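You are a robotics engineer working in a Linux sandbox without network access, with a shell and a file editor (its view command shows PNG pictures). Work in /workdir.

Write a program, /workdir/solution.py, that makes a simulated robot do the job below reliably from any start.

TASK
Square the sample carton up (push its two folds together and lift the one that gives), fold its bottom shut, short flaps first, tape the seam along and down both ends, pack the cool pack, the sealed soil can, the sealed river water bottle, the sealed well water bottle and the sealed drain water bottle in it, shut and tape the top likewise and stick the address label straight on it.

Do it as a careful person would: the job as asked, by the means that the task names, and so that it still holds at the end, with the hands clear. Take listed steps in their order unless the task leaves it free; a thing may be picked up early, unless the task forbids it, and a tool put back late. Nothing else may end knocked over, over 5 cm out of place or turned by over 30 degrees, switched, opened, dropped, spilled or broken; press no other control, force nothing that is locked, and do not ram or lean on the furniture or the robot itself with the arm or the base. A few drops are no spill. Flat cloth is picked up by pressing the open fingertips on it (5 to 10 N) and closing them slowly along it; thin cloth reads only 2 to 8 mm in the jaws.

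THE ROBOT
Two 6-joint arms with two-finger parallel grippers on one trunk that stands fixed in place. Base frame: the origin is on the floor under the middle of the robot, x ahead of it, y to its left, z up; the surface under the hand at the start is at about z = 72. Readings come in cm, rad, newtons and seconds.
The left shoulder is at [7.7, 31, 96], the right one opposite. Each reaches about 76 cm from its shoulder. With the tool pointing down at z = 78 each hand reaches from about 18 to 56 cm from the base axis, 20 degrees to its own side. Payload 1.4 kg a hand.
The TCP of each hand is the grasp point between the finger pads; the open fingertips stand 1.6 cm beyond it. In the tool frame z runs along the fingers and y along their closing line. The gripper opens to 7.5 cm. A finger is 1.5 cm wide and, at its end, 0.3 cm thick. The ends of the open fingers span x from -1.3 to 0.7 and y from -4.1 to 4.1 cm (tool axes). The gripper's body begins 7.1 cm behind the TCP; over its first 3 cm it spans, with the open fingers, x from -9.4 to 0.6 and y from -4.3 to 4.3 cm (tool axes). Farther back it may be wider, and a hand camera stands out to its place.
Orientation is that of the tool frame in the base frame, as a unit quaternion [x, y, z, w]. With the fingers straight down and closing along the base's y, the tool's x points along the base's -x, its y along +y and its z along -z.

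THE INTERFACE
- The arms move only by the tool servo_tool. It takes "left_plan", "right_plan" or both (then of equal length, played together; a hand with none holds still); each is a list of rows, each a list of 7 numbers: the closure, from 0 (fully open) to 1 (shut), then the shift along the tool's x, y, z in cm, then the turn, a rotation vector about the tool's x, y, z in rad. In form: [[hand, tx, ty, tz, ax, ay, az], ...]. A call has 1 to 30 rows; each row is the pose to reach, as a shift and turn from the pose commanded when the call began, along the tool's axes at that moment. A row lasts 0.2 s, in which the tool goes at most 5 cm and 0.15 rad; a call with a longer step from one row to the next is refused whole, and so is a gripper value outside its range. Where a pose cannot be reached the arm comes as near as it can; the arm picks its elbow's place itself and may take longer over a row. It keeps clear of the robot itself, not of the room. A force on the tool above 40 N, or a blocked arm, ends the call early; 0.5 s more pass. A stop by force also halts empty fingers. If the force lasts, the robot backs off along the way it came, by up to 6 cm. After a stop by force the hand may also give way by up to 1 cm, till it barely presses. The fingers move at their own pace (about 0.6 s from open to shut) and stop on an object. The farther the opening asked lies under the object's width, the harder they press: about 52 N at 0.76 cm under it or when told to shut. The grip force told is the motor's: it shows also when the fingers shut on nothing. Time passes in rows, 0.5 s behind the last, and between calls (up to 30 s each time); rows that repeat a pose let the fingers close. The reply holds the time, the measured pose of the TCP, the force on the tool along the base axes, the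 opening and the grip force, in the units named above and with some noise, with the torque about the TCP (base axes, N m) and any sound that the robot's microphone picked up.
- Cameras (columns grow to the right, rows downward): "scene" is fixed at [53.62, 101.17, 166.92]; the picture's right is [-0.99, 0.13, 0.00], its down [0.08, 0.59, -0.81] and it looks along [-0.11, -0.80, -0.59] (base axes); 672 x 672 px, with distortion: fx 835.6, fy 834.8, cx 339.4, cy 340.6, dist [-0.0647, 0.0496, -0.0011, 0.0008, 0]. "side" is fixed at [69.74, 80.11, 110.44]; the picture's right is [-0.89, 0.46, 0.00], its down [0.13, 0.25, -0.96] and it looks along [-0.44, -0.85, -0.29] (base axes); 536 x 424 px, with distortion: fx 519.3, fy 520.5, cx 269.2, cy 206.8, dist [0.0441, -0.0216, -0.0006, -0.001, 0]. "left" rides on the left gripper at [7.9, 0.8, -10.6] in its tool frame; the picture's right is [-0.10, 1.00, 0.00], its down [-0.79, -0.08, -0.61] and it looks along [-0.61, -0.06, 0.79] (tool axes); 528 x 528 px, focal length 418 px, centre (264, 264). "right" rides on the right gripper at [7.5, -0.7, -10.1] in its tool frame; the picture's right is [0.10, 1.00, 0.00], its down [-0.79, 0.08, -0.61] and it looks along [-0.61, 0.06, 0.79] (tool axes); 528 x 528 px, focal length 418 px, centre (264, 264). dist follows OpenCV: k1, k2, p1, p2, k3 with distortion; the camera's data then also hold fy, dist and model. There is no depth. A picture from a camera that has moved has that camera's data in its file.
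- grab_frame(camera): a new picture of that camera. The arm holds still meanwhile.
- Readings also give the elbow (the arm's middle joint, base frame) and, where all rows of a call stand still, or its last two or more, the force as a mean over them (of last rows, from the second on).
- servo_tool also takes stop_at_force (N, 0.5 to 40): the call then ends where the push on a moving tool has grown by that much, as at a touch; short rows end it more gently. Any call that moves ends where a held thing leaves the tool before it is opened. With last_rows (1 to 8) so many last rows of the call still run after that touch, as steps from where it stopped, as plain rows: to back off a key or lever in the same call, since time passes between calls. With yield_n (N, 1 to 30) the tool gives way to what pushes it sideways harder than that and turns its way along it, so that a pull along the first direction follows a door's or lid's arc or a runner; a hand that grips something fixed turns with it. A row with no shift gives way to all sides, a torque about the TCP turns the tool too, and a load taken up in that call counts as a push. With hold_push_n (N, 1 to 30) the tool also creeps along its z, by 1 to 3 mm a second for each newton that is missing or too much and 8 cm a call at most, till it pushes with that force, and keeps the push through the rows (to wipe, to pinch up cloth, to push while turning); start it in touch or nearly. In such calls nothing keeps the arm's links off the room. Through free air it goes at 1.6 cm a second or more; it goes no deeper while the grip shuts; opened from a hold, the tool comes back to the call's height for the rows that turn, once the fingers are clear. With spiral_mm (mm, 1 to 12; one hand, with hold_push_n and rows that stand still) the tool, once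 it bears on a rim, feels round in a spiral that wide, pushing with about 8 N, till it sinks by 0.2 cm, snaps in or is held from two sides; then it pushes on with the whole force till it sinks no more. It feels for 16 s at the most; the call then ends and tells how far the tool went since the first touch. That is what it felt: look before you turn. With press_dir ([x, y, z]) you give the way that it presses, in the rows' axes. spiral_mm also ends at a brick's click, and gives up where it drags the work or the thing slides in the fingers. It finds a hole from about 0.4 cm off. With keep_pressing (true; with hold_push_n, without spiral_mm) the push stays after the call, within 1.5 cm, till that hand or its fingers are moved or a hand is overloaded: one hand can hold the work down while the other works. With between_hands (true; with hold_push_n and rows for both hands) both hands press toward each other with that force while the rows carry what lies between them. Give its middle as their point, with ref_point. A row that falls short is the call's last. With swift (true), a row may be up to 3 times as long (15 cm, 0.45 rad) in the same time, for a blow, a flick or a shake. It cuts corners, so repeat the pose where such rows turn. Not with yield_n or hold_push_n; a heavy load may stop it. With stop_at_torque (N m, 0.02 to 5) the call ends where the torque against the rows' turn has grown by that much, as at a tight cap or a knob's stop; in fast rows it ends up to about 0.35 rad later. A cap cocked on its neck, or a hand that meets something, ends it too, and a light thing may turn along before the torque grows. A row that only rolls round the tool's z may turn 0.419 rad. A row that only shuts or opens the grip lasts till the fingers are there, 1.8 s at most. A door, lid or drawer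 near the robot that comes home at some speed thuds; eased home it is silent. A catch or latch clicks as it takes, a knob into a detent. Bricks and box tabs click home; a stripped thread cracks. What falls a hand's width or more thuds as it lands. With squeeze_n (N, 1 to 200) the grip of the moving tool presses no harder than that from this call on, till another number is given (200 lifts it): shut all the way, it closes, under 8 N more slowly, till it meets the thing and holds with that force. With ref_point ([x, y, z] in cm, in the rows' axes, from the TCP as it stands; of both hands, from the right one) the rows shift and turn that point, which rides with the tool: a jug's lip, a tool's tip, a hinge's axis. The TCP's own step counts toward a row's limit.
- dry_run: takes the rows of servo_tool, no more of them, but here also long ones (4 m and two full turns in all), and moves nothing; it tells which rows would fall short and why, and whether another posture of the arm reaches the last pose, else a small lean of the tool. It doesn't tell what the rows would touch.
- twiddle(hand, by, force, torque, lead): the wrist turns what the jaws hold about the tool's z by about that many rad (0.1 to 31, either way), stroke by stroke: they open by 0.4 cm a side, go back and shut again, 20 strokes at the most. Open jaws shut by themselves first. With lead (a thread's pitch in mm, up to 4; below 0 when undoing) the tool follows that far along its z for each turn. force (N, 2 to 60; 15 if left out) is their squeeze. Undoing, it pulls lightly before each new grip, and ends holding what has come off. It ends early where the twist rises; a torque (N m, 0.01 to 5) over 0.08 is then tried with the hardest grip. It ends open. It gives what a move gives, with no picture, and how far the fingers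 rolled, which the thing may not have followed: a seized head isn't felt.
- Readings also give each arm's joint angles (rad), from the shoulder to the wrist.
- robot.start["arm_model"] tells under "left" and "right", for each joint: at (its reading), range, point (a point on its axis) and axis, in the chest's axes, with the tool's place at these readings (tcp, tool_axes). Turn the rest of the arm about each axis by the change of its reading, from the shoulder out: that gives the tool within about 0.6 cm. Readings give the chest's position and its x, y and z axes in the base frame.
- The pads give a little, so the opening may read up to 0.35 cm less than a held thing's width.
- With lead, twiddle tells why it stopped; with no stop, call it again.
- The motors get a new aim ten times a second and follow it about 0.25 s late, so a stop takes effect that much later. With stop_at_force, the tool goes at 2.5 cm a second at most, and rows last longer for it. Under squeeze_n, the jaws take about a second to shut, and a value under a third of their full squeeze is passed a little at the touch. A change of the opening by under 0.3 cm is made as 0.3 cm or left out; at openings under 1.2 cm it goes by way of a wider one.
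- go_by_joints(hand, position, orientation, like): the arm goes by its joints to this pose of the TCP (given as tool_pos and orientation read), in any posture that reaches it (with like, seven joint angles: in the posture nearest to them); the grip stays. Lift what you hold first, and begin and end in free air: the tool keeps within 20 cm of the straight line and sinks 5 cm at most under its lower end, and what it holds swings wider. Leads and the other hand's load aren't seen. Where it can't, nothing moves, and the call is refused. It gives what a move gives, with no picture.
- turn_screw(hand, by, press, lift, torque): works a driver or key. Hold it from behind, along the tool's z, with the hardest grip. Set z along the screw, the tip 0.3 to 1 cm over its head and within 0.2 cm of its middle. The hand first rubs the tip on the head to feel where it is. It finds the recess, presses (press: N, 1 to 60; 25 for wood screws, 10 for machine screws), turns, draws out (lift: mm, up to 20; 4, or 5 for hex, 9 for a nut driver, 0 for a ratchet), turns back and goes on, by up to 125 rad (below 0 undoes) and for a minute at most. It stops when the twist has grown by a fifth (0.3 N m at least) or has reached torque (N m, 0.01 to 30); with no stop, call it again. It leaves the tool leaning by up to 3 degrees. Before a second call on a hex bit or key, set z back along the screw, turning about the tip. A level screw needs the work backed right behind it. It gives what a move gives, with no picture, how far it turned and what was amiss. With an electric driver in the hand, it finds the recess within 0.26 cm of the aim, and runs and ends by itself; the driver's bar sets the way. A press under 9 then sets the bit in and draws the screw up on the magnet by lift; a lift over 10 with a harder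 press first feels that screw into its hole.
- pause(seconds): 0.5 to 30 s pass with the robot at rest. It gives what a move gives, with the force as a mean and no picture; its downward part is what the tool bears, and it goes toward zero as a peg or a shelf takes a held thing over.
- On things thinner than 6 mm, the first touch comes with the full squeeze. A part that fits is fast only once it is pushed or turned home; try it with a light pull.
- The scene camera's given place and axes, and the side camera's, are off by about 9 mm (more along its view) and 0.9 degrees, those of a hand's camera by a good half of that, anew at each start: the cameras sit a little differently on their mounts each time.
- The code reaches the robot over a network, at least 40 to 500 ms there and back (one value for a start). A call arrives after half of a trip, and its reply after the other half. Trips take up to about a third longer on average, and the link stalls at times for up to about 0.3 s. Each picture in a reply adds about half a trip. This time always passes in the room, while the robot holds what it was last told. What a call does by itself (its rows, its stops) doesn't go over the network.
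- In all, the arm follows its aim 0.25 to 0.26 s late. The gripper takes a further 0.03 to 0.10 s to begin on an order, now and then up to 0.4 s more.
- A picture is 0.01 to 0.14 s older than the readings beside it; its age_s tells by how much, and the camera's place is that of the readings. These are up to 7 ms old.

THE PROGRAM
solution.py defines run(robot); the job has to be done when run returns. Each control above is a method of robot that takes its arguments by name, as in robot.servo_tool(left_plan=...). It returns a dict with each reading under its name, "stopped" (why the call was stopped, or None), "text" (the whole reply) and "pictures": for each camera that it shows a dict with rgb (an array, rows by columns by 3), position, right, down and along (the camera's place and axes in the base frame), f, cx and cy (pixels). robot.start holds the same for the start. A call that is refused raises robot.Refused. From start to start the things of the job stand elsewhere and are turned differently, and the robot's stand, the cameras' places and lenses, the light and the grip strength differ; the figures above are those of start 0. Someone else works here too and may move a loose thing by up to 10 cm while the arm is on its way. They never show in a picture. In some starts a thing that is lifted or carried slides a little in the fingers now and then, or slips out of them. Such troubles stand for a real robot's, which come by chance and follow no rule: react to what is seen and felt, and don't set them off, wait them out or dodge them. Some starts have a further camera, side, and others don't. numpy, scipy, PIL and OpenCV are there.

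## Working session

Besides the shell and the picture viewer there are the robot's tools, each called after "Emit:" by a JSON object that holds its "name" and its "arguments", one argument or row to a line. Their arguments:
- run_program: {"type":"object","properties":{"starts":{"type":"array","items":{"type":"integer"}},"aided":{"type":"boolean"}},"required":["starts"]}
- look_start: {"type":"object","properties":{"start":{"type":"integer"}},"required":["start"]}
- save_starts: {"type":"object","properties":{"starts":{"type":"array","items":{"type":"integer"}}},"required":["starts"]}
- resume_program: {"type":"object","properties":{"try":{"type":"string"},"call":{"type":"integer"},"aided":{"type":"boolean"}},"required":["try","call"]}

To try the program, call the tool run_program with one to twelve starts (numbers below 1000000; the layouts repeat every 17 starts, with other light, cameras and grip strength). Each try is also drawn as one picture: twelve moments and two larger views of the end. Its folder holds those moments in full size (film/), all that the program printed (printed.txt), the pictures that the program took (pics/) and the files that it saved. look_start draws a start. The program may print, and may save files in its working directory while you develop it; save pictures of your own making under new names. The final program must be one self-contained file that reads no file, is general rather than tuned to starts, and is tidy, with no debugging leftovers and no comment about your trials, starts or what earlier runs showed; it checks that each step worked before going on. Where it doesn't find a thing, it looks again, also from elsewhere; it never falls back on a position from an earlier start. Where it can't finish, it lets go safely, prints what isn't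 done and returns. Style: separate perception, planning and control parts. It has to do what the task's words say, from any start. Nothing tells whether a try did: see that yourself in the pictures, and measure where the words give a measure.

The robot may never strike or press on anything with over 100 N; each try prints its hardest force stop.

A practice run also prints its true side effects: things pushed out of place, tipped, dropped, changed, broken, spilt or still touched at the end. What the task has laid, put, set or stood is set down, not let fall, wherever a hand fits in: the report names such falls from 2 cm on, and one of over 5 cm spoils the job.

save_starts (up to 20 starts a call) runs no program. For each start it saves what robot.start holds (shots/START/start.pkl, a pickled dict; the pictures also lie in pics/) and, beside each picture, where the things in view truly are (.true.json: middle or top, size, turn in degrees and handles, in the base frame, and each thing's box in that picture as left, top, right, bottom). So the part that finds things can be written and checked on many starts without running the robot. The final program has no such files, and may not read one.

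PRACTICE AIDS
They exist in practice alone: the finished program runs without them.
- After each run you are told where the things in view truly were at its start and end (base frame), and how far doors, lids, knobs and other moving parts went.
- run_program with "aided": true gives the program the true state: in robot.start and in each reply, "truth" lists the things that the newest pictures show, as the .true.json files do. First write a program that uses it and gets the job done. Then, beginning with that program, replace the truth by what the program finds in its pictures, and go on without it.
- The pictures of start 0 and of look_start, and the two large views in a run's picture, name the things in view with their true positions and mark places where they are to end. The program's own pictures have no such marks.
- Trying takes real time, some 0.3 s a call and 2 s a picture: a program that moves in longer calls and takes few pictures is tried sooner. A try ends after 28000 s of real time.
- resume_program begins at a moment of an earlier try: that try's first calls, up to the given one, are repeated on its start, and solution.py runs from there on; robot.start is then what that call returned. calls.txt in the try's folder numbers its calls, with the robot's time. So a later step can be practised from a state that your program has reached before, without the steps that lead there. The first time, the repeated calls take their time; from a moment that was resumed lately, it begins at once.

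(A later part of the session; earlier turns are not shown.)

Emit:
{"name": "run_program", "arguments": {
  "starts": [68,70,71,73,75,76,77,78,79,80,81,83],
  "aided": true
}}

```text
start 68: the program ran to its end; ended at 1780 s after 785 calls; force stops 0; side effects: none; picture: runs/141_start68/film.png
truly, at the start (base frame, cm): sample carton middle [33.1, -17.5, 72.2], turned -135.0 degrees; cool pack middle [42.3, 8.6, 73.2], turned 6.0 degrees; sample carton inside top [29.9, -14.4, 80.3], turned -135.0 degrees; sealed soil can middle [56.1, 17.0, 73.6], turned 168.0 degrees; sealed river water bottle middle [47.8, 19.6, 75.8], turned -160.0 degrees; sealed well water bottle middle [51.8, 4.6, 75.8], turned -162.0 degrees; sealed drain water bottle middle [63.6, 8.0, 75.8], turned 31.0 degrees; address label middle [61.7, -6.6, 79.5], turned -135.0 degrees; sample carton left wall middle [35.6, -15.1, 72.8], turned to 2.0 degrees (shut 90.0, open 0.0); sample carton left top flap middle [41.8, -21.2, 72.8], turned to 0.0 degrees (shut 90.0, open 0.0); sample carton front top flap middle [39.5, -24.0, 72.2], turned to 0.0 degrees (shut 90.0, open 0.0); sample carton left bottom flap middle [29.4, -8.9, 72.8], turned to 0.0 degrees (shut 90.0, open 0.0); sample carton front bottom flap middle [26.6, -11.1, 72.2], turned to 0.0 degrees (shut 90.0, open 0.0); sample carton back wall middle [21.8, -28.8, 73.1], turned to 178.0 degrees (shut 90.0, open 0.0); sample carton back top flap middle [28.2, -35.3, 73.1], turned to 0.0 degrees (shut 90.0, open 0.0); sample carton back bottom flap middle [15.3, -22.4, 73.1], turned to 0.0 degrees (shut 90.0, open 0.0)
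truly, at the end (base frame, cm): sample carton middle [51.6, -13.8, 77.2], turned -60.0 degrees; cool pack middle [45.2, -18.1, 73.9], turned -59.0 degrees; sample carton inside top [44.6, -17.9, 72.8], turned -60.0 degrees; sealed soil can middle [44.8, -18.5, 76.7], turned -131.0 degrees; sealed river water bottle middle [40.0, -10.5, 76.5], turned 123.0 degrees; sealed well water bottle middle [49.1, -25.9, 76.5], turned 57.0 degrees; sealed drain water bottle middle [39.7, -21.1, 76.1], turned -145.0 degrees; address label middle [46.8, -15.8, 82.5], turned -149.0 degrees; carton leaflet middle [31.6, -64.1, 85.3], turned -135.0 degrees; sample carton back top flap middle [41.0, -20.0, 82.3], turned to 89.9 degrees (shut 90.0, open 0.0); sample carton right wall middle [50.5, -28.0, 77.2], turned to 89.8 degrees (shut 90.0, open 0.0)
truly, parts that move: sample carton left wall turns from 90 (shut) to 0 (open) degrees: 2 at the start, 2 to 115.4 on the way, 89.8 at the end; sample carton left top flap turns from 90 (shut) to 0 (open) degrees: 0 at the start, 0 to 108 on the way, 90 at the end; sample carton front top flap turns from 90 (shut) to 0 (open) degrees: 0 at the start, -0.7 to 90.3 on the way, 90.3 at the end; sample carton left bottom flap turns from 90 (shut) to 0 (open) degrees: 0 at the start, 0 to 150 on the way, 89.7 at the end; sample carton front bottom flap turns from 90 (shut) to 0 (open) degrees: 0 at the start, -5.2 to 90.3 on the way, 90 at the end; sample carton back wall turns from 90 (shut) to 0 (open) degrees: 178 at the start, 64.6 to 178 on the way, 90.2 at the end; sample carton back top flap turns from 90 (shut) to 0 (open) degrees: 0 at the start, 0 to 90.3 on the way, 89.9 at the end; sample carton back bottom flap turns from 90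 (shut) to 0 (open) degrees: 0 at the start, -0.8 to 90.3 on the way, 90 at the end

start 70: the program ran to its end; ended at 1946 s after 798 calls; force stops 0; side effects: none; picture: runs/141_start70/film.png
truly, at the start (base frame, cm): sample carton middle [33.2, -16.5, 72.2], turned -104.0 degrees; cool pack middle [47.6, 2.4, 73.2], turned 16.0 degrees; sample carton inside top [28.9, -15.4, 80.3], turned -104.0 degrees; sealed soil can middle [67.9, 14.2, 73.6], turned -102.0 degrees; sealed river water bottle middle [54.5, -6.1, 75.8], turned -73.0 degrees; sealed well water bottle middle [54.8, 12.8, 75.8], turned 154.0 degrees; sealed drain water bottle middle [60.1, -13.7, 75.8], turned -106.0 degrees; address label middle [67.8, -4.5, 79.5], turned -141.0 degrees; sample carton left wall middle [34.1, -13.1, 72.8], turned to 2.0 degrees (shut 90.0, open 0.0); sample carton left bottom flap middle [25.6, -10.9, 72.8], turned to 0.0 degrees (shut 90.0, open 0.0); sample carton front bottom flap middle [24.4, -14.2, 72.2], turned to 0.0 degrees (shut 90.0, open 0.0); sample carton left top flap middle [42.6, -15.2, 72.8], turned to 0.0 degrees (shut 90.0, open 0.0); sample carton front top flap middle [42.1, -18.7, 72.2], turned to 0.0 degrees (shut 90.0, open 0.0); sample carton back wall middle [29.3, -32.0, 73.1], turned to 178.0 degrees (shut 90.0, open 0.0); sample carton back bottom flap middle [20.4, -29.7, 73.1], turned to 0.0 degrees (shut 90.0, open 0.0); sample carton back top flap middle [38.1, -34.2, 73.1], turned to 0.0 degrees (shut 90.0, open 0.0)
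truly, at the end (base frame, cm): sample carton middle [49.4, -7.8, 77.2], turned -59.0 degrees; cool pack middle [43.2, -12.0, 73.9], turned -58.0 degrees; sample carton inside top [42.3, -12.0, 72.8], turned -59.0 degrees; sealed soil can middle [42.4, -11.8, 76.7], turned -101.0 degrees; sealed river water bottle middle [37.9, -4.2, 76.5], turned -55.0 degrees; sealed well water bottle middle [46.9, -20.4, 76.5], turned 15.0 degrees; sealed drain water bottle middle [37.4, -14.5, 76.1], turned 6.0 degrees; address label middle [45.5, -9.5, 82.5], turned -148.0 degrees; carton leaflet middle [37.5, -64.5, 85.3], turned -134.0 degrees; red tape gun middle [11.0, -52.3, 74.9], turned -27.0 degrees
truly, parts that move: sample carton left wall turns from 90 (shut) to 0 (open) degrees: 2 at the start, 2 to 120.1 on the way, 89.8 at the end; sample carton left bottom flap turns from 90 (shut) to 0 (open) degrees: 0 at the start, 0 to 132.4 on the way, 89.7 at the end; sample carton front bottom flap turns from 90 (shut) to 0 (open) degrees: 0 at the start, -4.1 to 90.3 on the way, 90 at the end; sample carton left top flap turns from 90 (shut) to 0 (open) degrees: 0 at the start, 0 to 108.1 on the way, 90 at the end; sample carton front top flap turns from 90 (shut) to 0 (open) degrees: 0 at the start, -12.4 to 90.3 on the way, 90.3 at the end; sample carton back wall turns from 90 (shut) to 0 (open) degrees: 178 at the start, 59.9 to 178 on the way, 90.2 at the end; sample carton back bottom flap turns from 90 (shut) to 0 (open) degrees: 0 at the start, -4.6 to 90.3 on the way, 90 at the end; sample carton back top flap turns from 90 (shut) to 0 (open) degrees: 0 at the start, -0.1 to 90.3 on the way, 89.8 at the end

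start 71: the program ran to its end; ended at 1833 s after 783 calls; force stops 0; side effects: none; picture: runs/141_start71/film.png
truly, at the start (base frame, cm): sample carton middle [24.7, -11.0, 72.2], turned -143.0 degrees; cool pack middle [38.9, 5.0, 73.2], turned 77.0 degrees; sample carton inside top [22.0, -7.4, 80.3], turned -143.0 degrees; sealed soil can middle [51.6, 17.6, 73.6], turned -55.0 degrees; sealed river water bottle middle [50.0, -3.5, 75.8], turned 24.0 degrees; sealed well water bottle middle [56.8, 5.3, 75.8], turned -70.0 degrees; sealed drain water bottle middle [64.6, 8.0, 75.8], turned -101.0 degrees; address label middle [56.8, -11.4, 79.5], turned -133.0 degrees; sample carton left top flap middle [32.7, -15.9, 72.8], turned to 0.0 degrees (shut 90.0, open 0.0); sample carton left wall middle [27.5, -8.9, 72.8], turned to 2.0 degrees (shut 90.0, open 0.0); sample carton front top flap middle [30.1, -18.3, 72.2], turned to 0.0 degrees (shut 90.0, open 0.0); sample carton left bottom flap middle [22.2, -1.9, 72.8], turned to 0.0 degrees (shut 90.0, open 0.0); sample carton front bottom flap middle [19.2, -3.7, 72.2], turned to 0.0 degrees (shut 90.0, open 0.0); sample carton back top flap middle [17.3, -27.9, 73.1], turned to 0.0 degrees (shut 90.0, open 0.0); sample carton back wall middle [11.8, -20.6, 73.1], turned to 178.0 degrees (shut 90.0, open 0.0); sample carton back bottom flap middle [6.4, -13.3, 73.1], turned to 0.0 degrees (shut 90.0, open 0.0)
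truly, at the end (base frame, cm): sample carton middle [44.6, -9.9, 77.2], turned -55.0 degrees; cool pack middle [37.9, -13.7, 73.9], turned 127.0 degrees; sample carton inside top [37.9, -14.6, 72.8], turned -55.0 degrees; sealed soil can middle [38.0, -14.8, 76.7], turned -91.0 degrees; sealed river water bottle middle [32.4, -7.7, 76.5], turned -172.0 degrees; sealed well water bottle middle [43.0, -22.3, 76.5], turned -145.0 degrees; sealed drain water bottle middle [34.4, -17.7, 76.1], turned 79.0 degrees; address label middle [40.5, -11.9, 82.6], turned -144.0 degrees; carton leaflet middle [28.0, -60.6, 85.3], turned -135.0 degrees; sample carton right top flap middle [42.3, -20.9, 81.9], turned to 90.0 degrees (shut 90.0, open 0.0); sample carton right wall middle [44.7, -24.2, 77.2], turned to 89.9 degrees (shut 90.0, open 0.0); sample carton back top flap middle [34.6, -17.0, 82.3], turned to 89.8 degrees (shut 90.0, open 0.0)
truly, parts that move: sample carton left top flap turns from 90 (shut) to 0 (open) degrees: 0 at the start, 0 to 108.8 on the way, 90 at the end; sample carton left wall turns from 90 (shut) to 0 (open) degrees: 2 at the start, 2 to 117.5 on the way, 89.9 at the end; sample carton front top flap turns from 90 (shut) to 0 (open) degrees: 0 at the start, -31.4 to 90.3 on the way, 90.3 at the end; sample carton left bottom flap turns from 90 (shut) to 0 (open) degrees: 0 at the start, 0 to 120.6 on the way, 89.7 at the end; sample carton front bottom flap turns from 90 (shut) to 0 (open) degrees: 0 at the start, -3.5 to 90.3 on the way, 90 at the end; sample carton back top flap turns from 90 (shut) to 0 (open) degrees: 0 at the start, -2.4 to 90.3 on the way, 89.8 at the end; sample carton back wall turns from 90 (shut) to 0 (open) degrees: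 178 at the start, 62.5 to 178 on the way, 90.1 at the end; sample carton back bottom flap turns from 90 (shut) to 0 (open) degrees: 0 at the start, -3.6 to 90.3 on the way, 90 at the end

start 73: the program ran to its end; ended at 2041 s after 796 calls; force stops 0; side effects: none; picture: runs/141_start73/film.png
truly, at the start (base frame, cm): sample carton middle [28.4, -18.5, 72.2], turned -131.0 degrees; cool pack middle [40.5, 4.5, 73.2], turned 42.0 degrees; sample carton inside top [25.0, -15.6, 80.3], turned -131.0 degrees; sealed soil can middle [43.3, 16.9, 73.6], turned -41.0 degrees; sealed river water bottle middle [43.6, -6.6, 75.8], turned -33.0 degrees; sealed well water bottle middle [51.0, 10.0, 75.8], turned 111.0 degrees; sealed drain water bottle middle [49.2, 23.2, 75.8], turned 48.0 degrees; address label middle [61.1, -0.7, 79.5], turned -171.0 degrees; sample carton left wall middle [30.7, -15.9, 72.8], turned to 2.0 degrees (shut 90.0, open 0.0); sample carton left bottom flap middle [24.1, -10.1, 72.8], turned to 0.0 degrees (shut 90.0, open 0.0); sample carton front bottom flap middle [21.5, -12.5, 72.2], turned to 0.0 degrees (shut 90.0, open 0.0); sample carton left top flap middle [37.3, -21.6, 72.8], turned to 0.0 degrees (shut 90.0, open 0.0); sample carton front top flap middle [35.2, -24.5, 72.2], turned to 0.0 degrees (shut 90.0, open 0.0); sample carton back wall middle [17.9, -30.6, 73.1], turned to 178.0 degrees (shut 90.0, open 0.0); sample carton back bottom flap middle [11.0, -24.6, 73.1], turned to 0.0 degrees (shut 90.0, open 0.0); sample carton back top flap middle [24.7, -36.6, 73.1], turned to 0.0 degrees (shut 90.0, open 0.0)
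truly, at the end (base frame, cm): sample carton middle [49.0, -10.4, 77.2], turned -61.0 degrees; cool pack middle [41.9, -13.6, 73.9], turned 120.0 degrees; sealed soil can middle [42.1, -14.7, 76.7], turned -4.0 degrees; sealed river water bottle middle [37.4, -6.2, 76.5], turned -168.0 degrees; sealed well water bottle middle [45.9, -22.6, 76.5], turned 87.0 degrees; sealed drain water bottle middle [36.9, -17.3, 76.1], turned -91.0 degrees; address label middle [45.0, -12.2, 82.5], turned -151.0 degrees; carton leaflet middle [28.9, -60.5, 85.3], turned -134.0 degrees; sample carton right top flap middle [45.6, -21.1, 81.9], turned to 90.0 degrees (shut 90.0, open 0.0)
truly, parts that move: sample carton left wall turns from 90 (shut) to 0 (open) degrees: 2 at the start, 2 to 123.7 on the way, 89.7 at the end; sample carton left bottom flap turns from 90 (shut) to 0 (open) degrees: 0 at the start, -0.1 to 115.6 on the way, 89.7 at the end; sample carton front bottom flap turns from 90 (shut) to 0 (open) degrees: 0 at the start, -4.9 to 90.3 on the way, 90 at the end; sample carton left top flap turns from 90 (shut) to 0 (open) degrees: 0 at the start, -1.4 to 109.9 on the way, 90 at the end; sample carton front top flap turns from 90 (shut) to 0 (open) degrees: 0 at the start, -13.6 to 90.3 on the way, 90.3 at the end; sample carton back wall turns from 90 (shut) to 0 (open) degrees: 178 at the start, 56.3 to 178 on the way, 90.3 at the end; sample carton back bottom flap turns from 90 (shut) to 0 (open) degrees: 0 at the start, -3.9 to 90.3 on the way, 90 at the end; sample carton back top flap turns from 90 (shut) to 0 (open) degrees: 0 at the start, -1.1 to 90.3 on the way, 89.8 at the end

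start 75: the program ran to its end; ended at 926 s after 399 calls; force stops 1, the hardest at 40 N; side effects: none; picture: runs/141_start75/film.png
truly, at the start (base frame, cm): sample carton middle [36.3, 14.1, 72.2], turned -70.0 degrees; cool pack middle [31.0, 35.9, 73.2], turned -28.0 degrees; sample carton inside top [32.1, 12.6, 80.3], turned -70.0 degrees; sealed soil can middle [43.6, 46.7, 73.6], turned -84.0 degrees; sealed river water bottle middle [56.0, 19.3, 75.8], turned 133.0 degrees; sealed well water bottle middle [48.2, 33.5, 75.8], turned 167.0 degrees; sealed drain water bottle middle [55.4, 54.7, 75.8], turned 44.0 degrees; address label middle [58.8, 42.0, 79.5], turned -82.0 degrees; sample carton back bottom flap middle [33.1, -4.0, 73.1], turned to 0.0 degrees (shut 90.0, open 0.0); sample carton front bottom flap middle [27.7, 11.0, 72.2], turned to 0.0 degrees (shut 90.0, open 0.0); sample carton left bottom flap middle [26.9, 14.5, 72.8], turned to 0.0 degrees (shut 90.0, open 0.0); sample carton right bottom flap middle [34.6, -7.2, 72.5], turned to -0.0 degrees (shut 90.0, open 0.0); sample carton back wall middle [41.7, -1.0, 73.1], turned to 178.0 degrees (shut 90.0, open 0.0); sample carton left wall middle [35.2, 17.4, 72.8], turned to 2.0 degrees (shut 90.0, open 0.0); sample carton right wall middle [42.9, -4.3, 72.5], turned to 2.0 degrees (shut 90.0, open 0.0); sample carton left top flap middle [43.4, 20.3, 72.8], turned to 0.0 degrees (shut 90.0, open 0.0)
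truly, at the end (base frame, cm): sample carton middle [28.0, -8.5, 85.1], turned -54.0 degrees; cool pack middle [31.0, 35.9, 73.2], turned -28.0 degrees; sample carton inside top [34.6, -3.8, 89.6], turned -54.0 degrees; sealed soil can middle [43.6, 46.7, 73.6], turned -84.0 degrees; sealed river water bottle middle [64.1, 20.0, 75.8], turned 133.0 degrees; sealed well water bottle middle [48.2, 33.5, 75.8], turned 167.0 degrees; sealed drain water bottle middle [55.4, 54.7, 75.8], turned 44.0 degrees; address label middle [58.8, 42.0, 79.5], turned -82.0 degrees; collection vial middle [32.8, -63.5, 77.3], turned -90.0 degrees; collection vial middle [32.8, -67.5, 77.3], turned -90.0 degrees; collection vial middle [32.8, -71.5, 77.3], turned -90.0 degrees; collection vial middle [32.8, -75.5, 77.3], turned -90.0 degrees; vial carrier middle [46.8, -71.5, 75.3], turned -87.0 degrees; vial holder middle [32.8, -73.5, 73.6], turned -90.0 degrees
truly, parts that move: sample carton back bottom flap turns from 90 (shut) to 0 (open) degrees: 0 at the start, -4.9 to 90.3 on the way, 90.3 at the end; sample carton front bottom flap turns from 90 (shut) to 0 (open) degrees: 0 at the start, -15.3 to 90.3 on the way, 90.3 at the end; sample carton left bottom flap turns from 90 (shut) to 0 (open) degrees: 0 at the start, 0 to 138.8 on the way, 90 at the end; sample carton right bottom flap turns from 90 (shut) to 0 (open) degrees: -0 at the start, -1.5 to 115.2 on the way, 90 at the end; sample carton back wall turns from 90 (shut) to 0 (open) degrees: 178 at the start, 63.4 to 178 on the way, 92.4 at the end; sample carton left wall turns from 90 (shut) to 0 (open) degrees: 2 at the start, 2 to 116.6 on the way, 87.6 at the end; sample carton right wall turns from 90 (shut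) to 0 (open) degrees: 2 at the start, 2 to 116.6 on the way, 87.6 at the end; sample carton left top flap turns from 90 (shut) to 0 (open) degrees: 0 at the start, -0.5 to 0 on the way, -0.4 at the end

start 76: the program ran to its end; ended at 1902 s after 771 calls; force stops 0; side effects: none; picture: runs/141_start76/film.png
truly, at the start (base frame, cm): sample carton middle [33.1, -17.5, 72.2], turned -135.0 degrees; cool pack middle [44.6, -4.0, 73.2], turned -26.0 degrees; sample carton inside top [29.9, -14.4, 80.3], turned -135.0 degrees; sealed soil can middle [56.5, 21.6, 73.6], turned -83.0 degrees; sealed river water bottle middle [69.4, 1.2, 75.8], turned -135.0 degrees; sealed well water bottle middle [52.5, -15.4, 75.8], turned 141.0 degrees; sealed drain water bottle middle [66.1, 10.2, 75.8], turned -12.0 degrees; address label middle [61.7, -6.6, 79.5], turned -135.0 degrees; sample carton left wall middle [35.6, -15.1, 72.8], turned to 2.0 degrees (shut 90.0, open 0.0); sample carton left top flap middle [41.8, -21.2, 72.8], turned to 0.0 degrees (shut 90.0, open 0.0); sample carton front top flap middle [39.5, -24.0, 72.2], turned to 0.0 degrees (shut 90.0, open 0.0); sample carton left bottom flap middle [29.4, -8.9, 72.8], turned to 0.0 degrees (shut 90.0, open 0.0); sample carton front bottom flap middle [26.6, -11.1, 72.2], turned to 0.0 degrees (shut 90.0, open 0.0); sample carton back wall middle [21.8, -28.8, 73.1], turned to 178.0 degrees (shut 90.0, open 0.0); sample carton back top flap middle [28.2, -35.3, 73.1], turned to 0.0 degrees (shut 90.0, open 0.0); sample carton back bottom flap middle [15.3, -22.4, 73.1], turned to 0.0 degrees (shut 90.0, open 0.0)
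truly, at the end (base frame, cm): sample carton middle [52.3, -12.1, 77.2], turned -59.0 degrees; cool pack middle [45.6, -15.5, 73.9], turned 123.0 degrees; sample carton inside top [45.3, -16.3, 72.8], turned -59.0 degrees; sealed soil can middle [45.6, -16.3, 76.7], turned 1.0 degrees; sealed river water bottle middle [40.7, -8.6, 76.5], turned 10.0 degrees; sealed well water bottle middle [50.3, -24.2, 76.5], turned 4.0 degrees; sealed drain water bottle middle [40.7, -19.1, 76.1], turned 154.0 degrees; address label middle [48.8, -13.9, 82.5], turned -149.0 degrees; carton leaflet middle [31.6, -64.1, 85.3], turned -135.0 degrees; sample carton right top flap middle [49.2, -22.9, 81.9], turned to 89.9 degrees (shut 90.0, open 0.0)
truly, parts that move: sample carton left wall turns from 90 (shut) to 0 (open) degrees: 2 at the start, 2 to 122.8 on the way, 89.8 at the end; sample carton left top flap turns from 90 (shut) to 0 (open) degrees: 0 at the start, 0 to 105.2 on the way, 89.9 at the end; sample carton front top flap turns from 90 (shut) to 0 (open) degrees: 0 at the start, -13.5 to 90.3 on the way, 90.2 at the end; sample carton left bottom flap turns from 90 (shut) to 0 (open) degrees: 0 at the start, -0.6 to 140.2 on the way, 89.7 at the end; sample carton front bottom flap turns from 90 (shut) to 0 (open) degrees: 0 at the start, -4.9 to 90.3 on the way, 90 at the end; sample carton back wall turns from 90 (shut) to 0 (open) degrees: 178 at the start, 57.2 to 178 on the way, 90.2 at the end; sample carton back top flap turns from 90 (shut) to 0 (open) degrees: 0 at the start, -0.1 to 90.3 on the way, 89.8 at the end; sample carton back bottom flap turns from 90 (shut) to 0 (open) degrees: 0 at the start, -1.9 to 90.3 on the way, 90 at the end

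start 77: the program ran to its end; ended at 2418 s after 949 calls; force stops 0; side effects: none; picture: runs/141_start77/film.png
truly, at the start (base frame, cm): sample carton middle [44.1, 6.8, 72.2], turned -81.0 degrees; cool pack middle [52.5, 51.9, 73.2], turned -161.0 degrees; sample carton inside top [39.7, 6.1, 80.3], turned -81.0 degrees; sealed soil can middle [40.6, 45.8, 73.6], turned -148.0 degrees; sealed river water bottle middle [35.0, 25.3, 75.8], turned 110.0 degrees; sealed well water bottle middle [45.4, 22.9, 75.8], turned 15.0 degrees; sealed drain water bottle middle [31.4, 45.3, 75.8], turned -11.0 degrees; address label middle [58.7, 37.9, 79.5], turned -81.0 degrees; sample carton front bottom flap middle [35.1, 5.3, 72.2], turned to 0.0 degrees (shut 90.0, open 0.0); sample carton left bottom flap middle [34.9, 8.8, 72.8], turned to 0.0 degrees (shut 90.0, open 0.0); sample carton back bottom flap middle [37.7, -10.5, 73.1], turned to 0.0 degrees (shut 90.0, open 0.0); sample carton left wall middle [43.5, 10.2, 72.8], turned to 2.0 degrees (shut 90.0, open 0.0); sample carton right bottom flap middle [38.6, -13.9, 72.5], turned to -0.0 degrees (shut 90.0, open 0.0); sample carton back wall middle [46.7, -9.0, 73.1], turned to 178.0 degrees (shut 90.0, open 0.0); sample carton right wall middle [47.2, -12.5, 72.5], turned to 2.0 degrees (shut 90.0, open 0.0); sample carton left top flap middle [52.2, 11.6, 72.8], turned to 0.0 degrees (shut 90.0, open 0.0)
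truly, at the end (base frame, cm): sample carton middle [52.6, -8.8, 77.2], turned -60.0 degrees; cool pack middle [46.0, -12.4, 73.9], turned 121.0 degrees; sample carton inside top [45.5, -12.9, 72.8], turned -60.0 degrees; sealed soil can middle [45.6, -12.8, 76.7], turned -100.0 degrees; sealed river water bottle middle [40.8, -4.7, 76.5], turned 89.0 degrees; sealed well water bottle middle [50.4, -20.9, 76.5], turned -26.0 degrees; sealed drain water bottle middle [40.5, -15.7, 76.1], turned 36.0 degrees; address label middle [48.8, -11.7, 82.6], turned -149.0 degrees; red tape gun middle [49.2, -33.4, 74.9], turned 14.0 degrees; sample carton right top flap middle [49.3, -19.5, 81.9], turned to 89.9 degrees (shut 90.0, open 0.0)
truly, parts that move: sample carton front bottom flap turns from 90 (shut) to 0 (open) degrees: 0 at the start, -4.5 to 90.3 on the way, 90 at the end; sample carton left bottom flap turns from 90 (shut) to 0 (open) degrees: 0 at the start, 0 to 135.5 on the way, 89.7 at the end; sample carton back bottom flap turns from 90 (shut) to 0 (open) degrees: 0 at the start, -6 to 90.3 on the way, 90 at the end; sample carton left wall turns from 90 (shut) to 0 (open) degrees: 2 at the start, 2 to 119 on the way, 89.6 at the end; sample carton right bottom flap turns from 90 (shut) to 0 (open) degrees: -0 at the start, -0.8 to 119.6 on the way, 89.7 at the end; sample carton back wall turns from 90 (shut) to 0 (open) degrees: 178 at the start, 61 to 178 on the way, 90.4 at the end; sample carton right wall turns from 90 (shut) to 0 (open) degrees: 2 at the start, 2 to 119 on the way, 89.6 at the end; sample carton left top flap turns from 90 (shut) to 0 (open) degrees: 0 at the start, -0.1 to 110.8 on the way, 89.9 at the end

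start 78: the program ran to its end; ended at 185 s after 91 calls; force stops 0; side effects: none; picture: runs/141_start78/film.png
truly, at the start (base frame, cm): sample carton middle [32.7, 1.3, 72.2], turned -129.0 degrees; cool pack middle [57.2, 12.3, 73.2], turned 104.0 degrees; sample carton inside top [29.3, 4.1, 80.3], turned -129.0 degrees; sealed soil can middle [56.0, 30.0, 73.6], turned 163.0 degrees; sealed river water bottle middle [67.8, 25.4, 75.8], turned -154.0 degrees; sealed well water bottle middle [50.9, 24.3, 75.8], turned 56.0 degrees; sealed drain water bottle middle [76.7, 12.3, 75.8], turned 37.0 degrees; address label middle [65.0, -4.2, 79.5], turned -162.0 degrees; sample carton back wall middle [22.7, -11.1, 73.1], turned to 178.0 degrees (shut 90.0, open 0.0); sample carton back bottom flap middle [15.6, -5.4, 73.1], turned to 0.0 degrees (shut 90.0, open 0.0); sample carton back top flap middle [29.8, -16.8, 73.1], turned to 0.0 degrees (shut 90.0, open 0.0); sample carton left wall middle [34.9, 4.1, 72.8], turned to 2.0 degrees (shut 90.0, open 0.0); sample carton left bottom flap middle [28.1, 9.6, 72.8], turned to 0.0 degrees (shut 90.0, open 0.0); sample carton front bottom flap middle [25.6, 7.1, 72.2], turned to 0.0 degrees (shut 90.0, open 0.0); sample carton front top flap middle [39.9, -4.4, 72.2], turned to 0.0 degrees (shut 90.0, open 0.0); sample carton left top flap middle [41.8, -1.4, 72.8], turned to 0.0 degrees (shut 90.0, open 0.0)
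truly, at the end (base frame, cm): sample carton middle [32.7, 1.3, 72.2], turned -129.0 degrees; cool pack middle [57.2, 12.3, 73.2], turned 104.0 degrees; sample carton inside top [29.3, 4.1, 80.3], turned -129.0 degrees; sealed soil can middle [56.0, 30.0, 73.6], turned 163.0 degrees; sealed river water bottle middle [67.8, 25.4, 75.8], turned -154.0 degrees; sealed well water bottle middle [50.9, 24.3, 75.8], turned 56.0 degrees; sealed drain water bottle middle [76.7, 12.3, 75.8], turned 37.0 degrees; address label middle [65.0, -4.2, 79.5], turned -162.0 degrees; carton leaflet middle [36.3, -51.6, 85.3], turned -135.0 degrees; red tape gun middle [11.7, -36.6, 74.9], turned -35.0 degrees
truly, parts that move: sample carton back wall turns from 90 (shut) to 0 (open) degrees: 178 at the start, 178 to 178 on the way, 178 at the end; sample carton back bottom flap turns from 90 (shut) to 0 (open) degrees: 0 at the start, 0 to 0 on the way, 0 at the end; sample carton back top flap turns from 90 (shut) to 0 (open) degrees: 0 at the start, 0 to 0 on the way, 0 at the end; sample carton left wall turns from 90 (shut) to 0 (open) degrees: 2 at the start, 2 to 2 on the way, 2 at the end; sample carton left bottom flap turns from 90 (shut) to 0 (open) degrees: 0 at the start, 0 to 0 on the way, 0 at the end; sample carton front bottom flap turns from 90 (shut) to 0 (open) degrees: 0 at the start, 0 to 0 on the way, 0 at the end; sample carton front top flap turns from 90 (shut) to 0 (open) degrees: 0 at the start, 0 to 0 on the way, 0 at the end; sample carton left top flap turns from 90 (shut) to 0 (open) degrees: 0 at the start, 0 to 0 on the way, 0 at the end

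start 79: the program ran to its end; ended at 962 s after 432 calls; force stops 0; side effects: none; picture: runs/141_start79/film.png
truly, at the start (base frame, cm): sample carton middle [24.1, -18.0, 72.2], turned -130.0 degrees; cool pack middle [38.6, -0.6, 73.2], turned -144.0 degrees; sample carton inside top [20.6, -15.1, 80.3], turned -130.0 degrees; sealed soil can middle [51.6, 17.7, 73.6], turned 56.0 degrees; sealed river water bottle middle [35.0, 6.8, 75.8], turned -157.0 degrees; sealed well water bottle middle [37.0, 16.1, 75.8], turned -50.0 degrees; sealed drain water bottle middle [48.5, -13.4, 75.8], turned 138.0 degrees; address label middle [55.1, 6.1, 79.5], turned -159.0 degrees; sample carton left wall middle [26.3, -15.3, 72.8], turned to 2.0 degrees (shut 90.0, open 0.0); sample carton left top flap middle [33.0, -20.9, 72.8], turned to 0.0 degrees (shut 90.0, open 0.0); sample carton front top flap middle [31.0, -23.8, 72.2], turned to 0.0 degrees (shut 90.0, open 0.0); sample carton left bottom flap middle [19.6, -9.6, 72.8], turned to 0.0 degrees (shut 90.0, open 0.0); sample carton front bottom flap middle [17.1, -12.1, 72.2], turned to 0.0 degrees (shut 90.0, open 0.0); sample carton back wall middle [13.7, -30.2, 73.1], turned to 178.0 degrees (shut 90.0, open 0.0); sample carton back top flap middle [20.7, -36.1, 73.1], turned to 0.0 degrees (shut 90.0, open 0.0); sample carton back bottom flap middle [6.8, -24.3, 73.1], turned to 0.0 degrees (shut 90.0, open 0.0)
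truly, at the end (base frame, cm): sample carton middle [50.6, -7.0, 77.2], turned -60.0 degrees; cool pack middle [75.9, -20.4, 73.2], turned -139.0 degrees; sample carton inside top [43.6, -11.2, 72.8], turned -60.0 degrees; sealed soil can middle [51.6, 17.7, 73.6], turned 56.0 degrees; sealed river water bottle middle [45.0, 20.8, 75.8], turned -157.0 degrees; sealed well water bottle middle [52.1, -35.7, 75.8], turned -51.0 degrees; sealed drain water bottle middle [39.8, -43.7, 75.8], turned 177.0 degrees; address label middle [55.1, 6.1, 79.5], turned -159.0 degrees; carton leaflet middle [24.9, -64.4, 85.3], turned -136.0 degrees; sample carton right top flap middle [49.5, -21.2, 86.0], turned to 0.8 degrees (shut 90.0, open 0.0); sample carton back top flap middle [36.7, -15.4, 86.4], turned to 1.1 degrees (shut 90.0, open 0.0)
truly, parts that move: sample carton left wall turns from 90 (shut) to 0 (open) degrees: 2 at the start, 2 to 117.2 on the way, 89.5 at the end; sample carton left top flap turns from 90 (shut) to 0 (open) degrees: 0 at the start, -0.8 to 1.4 on the way, -0.6 at the end; sample carton front top flap turns from 90 (shut) to 0 (open) degrees: 0 at the start, -0.8 to 3.3 on the way, -0.3 at the end; sample carton left bottom flap turns from 90 (shut) to 0 (open) degrees: 0 at the start, 0 to 114 on the way, 89.8 at the end; sample carton front bottom flap turns from 90 (shut) to 0 (open) degrees: 0 at the start, -17.9 to 90.3 on the way, 90.1 at the end; sample carton back wall turns from 90 (shut) to 0 (open) degrees: 178 at the start, 62.8 to 178 on the way, 90.5 at the end; sample carton back top flap turns from 90 (shut) to 0 (open) degrees: 0 at the start, 0 to 1.5 on the way, 1.1 at the end; sample carton back bottom flap turns from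 90 (shut) to 0 (open) degrees: 0 at the start, -3.8 to 90.3 on the way, 90.1 at the end

start 80: the program ran to its end; ended at 2264 s after 1003 calls; force stops 0; side effects: none; picture: runs/141_start80/film.png
truly, at the start (base frame, cm): sample carton middle [40.5, -7.4, 72.2], turned -156.0 degrees; cool pack middle [53.7, 4.9, 73.2], turned -45.0 degrees; sample carton inside top [38.7, -3.3, 80.3], turned -156.0 degrees; sealed soil can middle [57.4, 33.5, 73.6], turned 19.0 degrees; sealed river water bottle middle [62.1, 23.0, 75.8], turned -84.0 degrees; sealed well water bottle middle [43.4, 17.2, 75.8], turned 102.0 degrees; sealed drain water bottle middle [66.7, 16.1, 75.8], turned -12.0 degrees; address label middle [69.5, 0.9, 79.5], turned -128.0 degrees; sample carton back bottom flap middle [22.2, -5.5, 73.1], turned to 0.0 degrees (shut 90.0, open 0.0); sample carton back wall middle [25.9, -13.9, 73.1], turned to 178.0 degrees (shut 90.0, open 0.0); sample carton right bottom flap middle [19.1, -7.3, 72.5], turned to -0.0 degrees (shut 90.0, open 0.0); sample carton back top flap middle [29.5, -22.2, 73.1], turned to 0.0 degrees (shut 90.0, open 0.0); sample carton front bottom flap middle [36.8, 0.9, 72.2], turned to 0.0 degrees (shut 90.0, open 0.0); sample carton left bottom flap middle [40.2, 2.0, 72.8], turned to 0.0 degrees (shut 90.0, open 0.0); sample carton left wall middle [43.7, -6.0, 72.8], turned to 2.0 degrees (shut 90.0, open 0.0); sample carton front top flap middle [44.2, -15.8, 72.2], turned to 0.0 degrees (shut 90.0, open 0.0)
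truly, at the end (base frame, cm): sample carton middle [50.5, -7.5, 77.2], turned -60.0 degrees; cool pack middle [44.6, -11.5, 73.9], turned -61.0 degrees; sample carton inside top [43.4, -11.5, 72.8], turned -60.0 degrees; sealed soil can middle [44.4, -11.7, 76.7], turned 39.0 degrees; sealed river water bottle middle [39.0, -3.2, 76.5], turned 73.0 degrees; sealed well water bottle middle [48.3, -19.7, 76.5], turned -62.0 degrees; sealed drain water bottle middle [39.2, -13.8, 76.1], turned -123.0 degrees; address label middle [47.5, -9.0, 82.5], turned -148.0 degrees; carton leaflet middle [39.6, -50.3, 85.3], turned -134.0 degrees; sample carton right top flap middle [47.2, -18.2, 81.9], turned to 89.9 degrees (shut 90.0, open 0.0)
truly, parts that move: sample carton back bottom flap turns from 90 (shut) to 0 (open) degrees: 0 at the start, -5.5 to 90.3 on the way, 90 at the end; sample carton back wall turns from 90 (shut) to 0 (open) degrees: 178 at the start, 58.3 to 178 on the way, 90.4 at the end; sample carton right bottom flap turns from 90 (shut) to 0 (open) degrees: -0 at the start, -1.9 to 112.6 on the way, 89.7 at the end; sample carton back top flap turns from 90 (shut) to 0 (open) degrees: 0 at the start, -0.5 to 90.3 on the way, 89.8 at the end; sample carton front bottom flap turns from 90 (shut) to 0 (open) degrees: 0 at the start, -4.3 to 90.3 on the way, 90 at the end; sample carton left bottom flap turns from 90 (shut) to 0 (open) degrees: 0 at the start, -0.1 to 137.8 on the way, 89.7 at the end; sample carton left wall turns from 90 (shut) to 0 (open) degrees: 2 at the start, 2 to 121.7 on the way, 89.6 at the end; sample carton front top flap turns from 90 (shut) to 0 (open) degrees: 0 at the start, -0.9 to 90.3 on the way, 90.2 at the end

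start 81: the program ran to its end; ended at 1871 s after 746 calls; force stops 0; side effects: none; picture: runs/141_start81/film.png
truly, at the start (base frame, cm): sample carton middle [31.7, -10.8, 72.2], turned -141.0 degrees; cool pack middle [55.3, 1.4, 73.2], turned 131.0 degrees; sample carton inside top [28.9, -7.3, 80.3], turned -141.0 degrees; sealed soil can middle [67.9, 5.7, 73.6], turned -47.0 degrees; sealed river water bottle middle [56.0, 13.1, 75.8], turned 147.0 degrees; sealed well water bottle middle [43.2, 4.4, 75.8], turned 36.0 degrees; sealed drain water bottle middle [62.4, 9.9, 75.8], turned -55.0 degrees; address label middle [62.9, -14.1, 79.5], turned -115.0 degrees; sample carton left wall middle [34.5, -8.6, 72.8], turned to 2.0 degrees (shut 90.0, open 0.0); sample carton left top flap middle [39.9, -15.4, 72.8], turned to 0.0 degrees (shut 90.0, open 0.0); sample carton left bottom flap middle [29.0, -1.8, 72.8], turned to 0.0 degrees (shut 90.0, open 0.0); sample carton front top flap middle [37.4, -17.9, 72.2], turned to 0.0 degrees (shut 90.0, open 0.0); sample carton front bottom flap middle [26.0, -3.7, 72.2], turned to 0.0 degrees (shut 90.0, open 0.0); sample carton back wall middle [19.2, -20.8, 73.1], turned to 178.0 degrees (shut 90.0, open 0.0); sample carton back top flap middle [25.0, -27.9, 73.1], turned to 0.0 degrees (shut 90.0, open 0.0); sample carton back bottom flap middle [13.5, -13.7, 73.1], turned to 0.0 degrees (shut 90.0, open 0.0)
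truly, at the end (base frame, cm): sample carton middle [48.8, -12.6, 77.2], turned -62.0 degrees; cool pack middle [42.0, -16.3, 73.9], turned -61.0 degrees; sample carton inside top [41.6, -16.4, 72.8], turned -62.0 degrees; sealed soil can middle [41.6, -15.8, 76.7], turned -148.0 degrees; sealed river water bottle middle [37.0, -8.1, 76.5], turned -71.0 degrees; sealed well water bottle middle [45.7, -24.5, 76.5], turned -5.0 degrees; sealed drain water bottle middle [36.2, -19.2, 76.1], turned -126.0 degrees; address label middle [44.0, -14.1, 82.5], turned -151.0 degrees; carton leaflet middle [36.5, -59.3, 85.3], turned -137.0 degrees; sample carton right top flap middle [45.1, -23.2, 81.9], turned to 90.0 degrees (shut 90.0, open 0.0); sample carton right wall middle [47.0, -26.8, 77.2], turned to 89.8 degrees (shut 90.0, open 0.0); sample carton back top flap middle [37.9, -18.4, 82.3], turned to 89.8 degrees (shut 90.0, open 0.0)
truly, parts that move: sample carton left wall turns from 90 (shut) to 0 (open) degrees: 2 at the start, 2 to 118.5 on the way, 89.8 at the end; sample carton left top flap turns from 90 (shut) to 0 (open) degrees: 0 at the start, -0.2 to 110.3 on the way, 90 at the end; sample carton left bottom flap turns from 90 (shut) to 0 (open) degrees: 0 at the start, 0 to 122 on the way, 89.7 at the end; sample carton front top flap turns from 90 (shut) to 0 (open) degrees: 0 at the start, -11.3 to 90.3 on the way, 90.3 at the end; sample carton front bottom flap turns from 90 (shut) to 0 (open) degrees: 0 at the start, -4 to 90.3 on the way, 90 at the end; sample carton back wall turns from 90 (shut) to 0 (open) degrees: 178 at the start, 61.5 to 178 on the way, 90.2 at the end; sample carton back top flap turns from 90 (shut) to 0 (open) degrees: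 0 at the start, -0.5 to 90.3 on the way, 89.8 at the end; sample carton back bottom flap turns from 90 (shut) to 0 (open) degrees: 0 at the start, -7.5 to 90.3 on the way, 90 at the end

start 83: the program ran to its end; ended at 1758 s after 653 calls; force stops 0; side effects: none; picture: runs/141_start83/film.png
truly, at the start (base frame, cm): sample carton middle [38.5, -16.1, 72.2], turned -67.0 degrees; cool pack middle [34.3, 7.4, 73.2], turned 65.0 degrees; sample carton inside top [34.4, -17.8, 80.3], turned -67.0 degrees; sealed soil can middle [42.1, 24.2, 73.6], turned -70.0 degrees; sealed river water bottle middle [46.1, 14.8, 75.8], turned -150.0 degrees; sealed well water bottle middle [63.7, -3.8, 75.8], turned 99.0 degrees; sealed drain water bottle middle [34.1, 22.6, 75.8], turned 4.0 degrees; address label middle [58.9, 14.7, 79.5], turned -91.0 degrees; sample carton left bottom flap middle [29.1, -16.3, 72.8], turned to 0.0 degrees (shut 90.0, open 0.0); sample carton left wall middle [37.1, -12.8, 72.8], turned to 2.0 degrees (shut 90.0, open 0.0); sample carton front bottom flap middle [30.1, -19.7, 72.2], turned to 0.0 degrees (shut 90.0, open 0.0); sample carton left top flap middle [45.2, -9.4, 72.8], turned to 0.0 degrees (shut 90.0, open 0.0); sample carton front top flap middle [46.9, -12.4, 72.2], turned to 0.0 degrees (shut 90.0, open 0.0); sample carton back bottom flap middle [36.5, -34.4, 73.1], turned to 0.0 degrees (shut 90.0, open 0.0); sample carton back wall middle [44.9, -30.7, 73.1], turned to 178.0 degrees (shut 90.0, open 0.0); sample carton right bottom flap middle [38.2, -37.4, 72.5], turned to -0.0 degrees (shut 90.0, open 0.0)
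truly, at the end (base frame, cm): cool pack middle [53.3, -22.0, 73.9], turned 89.0 degrees; sample carton inside top [51.3, -21.7, 72.8], turned -99.0 degrees; sealed soil can middle [56.8, -19.9, 76.6], turned -53.0 degrees; sealed river water bottle middle [58.7, -13.4, 76.5], turned 117.0 degrees; sealed well water bottle middle [56.0, -31.4, 76.5], turned -15.0 degrees; sealed drain water bottle middle [48.8, -22.4, 76.2], turned 23.0 degrees; address label middle [58.9, 14.7, 79.5], turned -91.0 degrees; sample carton right top flap middle [50.0, -29.6, 82.1], turned to 87.3 degrees (shut 90.0, open 0.0); red tape gun middle [46.8, -59.6, 74.9], turned 18.0 degrees; sample carton back top flap middle [43.3, -21.2, 86.5], turned to 1.4 degrees (shut 90.0, open 0.0); sample carton right wall middle [49.5, -33.6, 77.3], turned to 87.6 degrees (shut 90.0, open 0.0)
truly, parts that move: sample carton left bottom flap turns from 90 (shut) to 0 (open) degrees: 0 at the start, -0.2 to 150.7 on the way, 89.7 at the end; sample carton left wall turns from 90 (shut) to 0 (open) degrees: 2 at the start, 2 to 114.3 on the way, 87.6 at the end; sample carton front bottom flap turns from 90 (shut) to 0 (open) degrees: 0 at the start, -5.5 to 90.3 on the way, 89.8 at the end; sample carton left top flap turns from 90 (shut) to 0 (open) degrees: 0 at the start, 0 to 36 on the way, 15.7 at the end; sample carton front top flap turns from 90 (shut) to 0 (open) degrees: 0 at the start, -1.1 to 3.2 on the way, -0.6 at the end; sample carton back bottom flap turns from 90 (shut) to 0 (open) degrees: 0 at the start, -3.3 to 90.3 on the way, 89.7 at the end; sample carton back wall turns from 90 (shut) to 0 (open) degrees: 178 at the start, 65.7 to 178 on the way, 92.4 at the end; sample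 carton right bottom flap turns from 90 (shut) to 0 (open) degrees: -0 at the start, -1.1 to 114.6 on the way, 89.7 at the end
```

```bash
cd /workdir; dev/summ 141 150 2>&1 | cut -c1-170; python3 - <<'EOF'
import cv2,glob,numpy as np
rows=[]
for r in sorted(glob.glob('runs/141_*')):
    ims=[cv2.imread(f'{r}/ends{n}.png') for n in (7,12)]
    if ims[0] is None: continue
    if ims[1] is None: ims[1]=ims[0]*0
    im=cv2.resize(np.hstack(ims),None,fx=.5,fy=.5,interpolation=cv2.INTER_AREA); cv2.putText(im,r[-2:],(14,110),0,.6,(0,255,255),2); rows.append(im)
if len(rows)%2: rows.append(rows[0]*0)
cv2.imwrite('tmp/z.png',np.vstack([np.hstack(rows[i:i+2]) for i in range(0,len(rows),2)]))
EOF
```

```text
--- 141_start68: 1@45 2@105 3@143 4@155 5@207 6@236 7@326 8@371 9@537 10@571 11@601 12@691 13@705 14@738 15@776 end@785 
Setback while trying to turn the box over: the carton is not between the hands
Setback while trying to put the tape gun back: the tape gun is not in the fingers
The carton is packed, taped and labelled.
--- 141_start70: 1@44 2@99 3@140 4@156 5@206 6@238 7@330 8@363 9@556 10@593 11@625 12@713 13@733 14@768 15@789 end@798 
Trying again: the cool pack is not in the fingers
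The carton is packed, taped and labelled.
--- 141_start71: 1@44 2@147 3@186 4@199 5@248 6@278 7@384 8@413 9@554 10@589 11@618 12@711 13@725 14@758 15@774 end@783 
Trying again: stopped in row 7 (right hand): the held thing left the tool; the commanded pose is now the measured one
The carton is packed, taped and labelled.
--- 141_start73: 1@44 2@132 3@170 4@185 5@234 6@266 7@356 8@386 9@563 10@599 11@629 12@722 13@737 14@769 15@787 end@796 
Trying again: stopped in row 6 (left hand): the held thing left the tool; the commanded pose is now the measured one
The carton is packed, taped and labelled.
--- 141_start75: 1@44 2@75 3@114 4@128 5@177 6@206 6@364 end@399 
Setback while trying to tape the bottom: no room for the hand
Setback while trying to tape the bottom: right hand out of reach, approached as far as the arm can
Setback while trying to tape the bottom: stopped in row 15 (right hand): the force on the tool passed its limit at 40 N (the readings are from after t
Setback while trying to tape the bottom: no room for the hand
== checkpoint 364 6 tape the bottom FAILED cpu=12 t=851
Not done: tape the bottom; turn the box over; pack the samples; fold the short top flaps; fold the long top flaps; tape the top; take the label; stick
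--- 141_start76: 1@42 2@99 3@137 4@152 5@203 6@233 7@325 8@368 9@529 10@563 11@592 12@698 13@713 14@745 15@762 end@771 
Setback while trying to turn the box over: the carton is not between the hands
The carton is packed, taped and labelled.
--- 141_start77: 1@43 2@59 3@108 4@121 5@171 6@201 7@497 8@527 9@716 10@752 11@782 12@875 13@890 14@923 15@940 end@949 
Setback while trying to tape the bottom: the tape does not take
Setback while trying to tape the bottom: the tape does not take
Setback while trying to tape the bottom: the tape does not take
#585 set_item:2663 R 39,-7,98 e-4.0,16.5,-10.0 a108 g0.0 STOP stopped in row 7 (right hand): the held thing left the tool; the commanded pose is now t
Trying again: stopped in row 7 (right hand): the held thing left the tool; the commanded pose is now the measured one
Trying again: stopped in row 6 (left hand): the held thing left the tool; the commanded pose is now the measured one
The carton is packed, taped and labelled.
--- 141_start78: 1@46 1@82 end@91 
Setback while trying to make room: the tape gun is not to be seen
Setback while trying to make room: the tape gun is not to be seen
Setback while trying to make room: the tape gun is not to be seen
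Setback while trying to make room: the tape gun is not to be seen
== checkpoint 82 1 make room FAILED cpu=5 t=172
Not done: make room; square the carton up; stand it up; fold the short bottom flaps; fold the long bottom flaps; tape the bottom; turn the box over; p
--- 141_start79: 1@42 2@115 3@153 4@166 5@214 6@244 7@335 8@365 8@423 end@432 
Trying again: the cool pack is not in the fingers
Setback while trying to pack the samples: no way to move the cool pack
Setback while trying to pack the samples: no way to move the cool pack
Setback while trying to pack the samples: no way to move the cool pack
Setback while trying to pack the samples: no way to move the cool pack
== checkpoint 423 8 pack the samples FAILED cpu=15 t=947
Not done: pack the samples; fold the short top flaps; fold the long top flaps; tape the top; take the label; stick the label on; put the tape gun back
--- 141_start80: 1@43 2@106 3@147 4@160 5@211 6@245 7@460 8@491 9@675 10@713 11@742 12@843 13@909 14@942 15@994 end@1003 
Setback while trying to tape the bottom: left hand out of reach, approached as far as the arm can
Setback while trying to take the label: the label is still on its feeder
Setback while trying to take the label: the label is still on its feeder
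Setback while trying to put the tape gun back: right hand out of reach, approached as far as the arm can
MOVED tape gun [ -2.   -7.3 -11.3] 
The carton is packed, taped and labelled.
--- 141_start81: 1@42 2@92 3@129 4@141 5@190 6@220 7@312 8@345 9@519 10@553 11@584 12@673 13@688 14@720 15@737 end@746 
The carton is packed, taped and labelled.
--- 141_start83: 1@44 2@76 3@117 4@131 5@180 6@210 7@302 8@332 9@488 10@522 10@643 end@653 
Setback while trying to fold the long top flaps: a long flap is not in the fingers
Setback while trying to fold the long top flaps: a long flap is not in the fingers
Setback while trying to fold the long top flaps: a long flap is not in the fingers
Setback while trying to fold the long top flaps: no room for the hand
== checkpoint 643 10 fold the long top flaps FAILED cpu=4 t=1741
Not done: fold the long top flaps; tape the top; take the label; stick the label on; put the tape gun back[ WARN:0@0.042] global loadsave.cpp:275 findDecoder imread_('runs/141_start75/ends7.png'): can't open/read file: check file path/integrity
[ WARN:0@0.042] global loadsave.cpp:275 findDecoder imread_('runs/141_start75/ends12.png'): can't open/read file: check file path/integrity
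[ WARN:0@0.058] global loadsave.cpp:275 findDecoder imread_('runs/141_start78/ends7.png'): can't open/read file: check file path/integrity
[ WARN:0@0.058] global loadsave.cpp:275 findDecoder imread_('runs/141_start78/ends12.png'): can't open/read file: check file path/integrity
[ WARN:0@0.063] global loadsave.cpp:275 findDecoder imread_('runs/141_start79/ends12.png'): can't open/read file: check file path/integrity
[ WARN:0@0.084] global loadsave.cpp:275 findDecoder imread_('runs/141_start83/ends12.png'): can't open/read file: check file path/integrity
```

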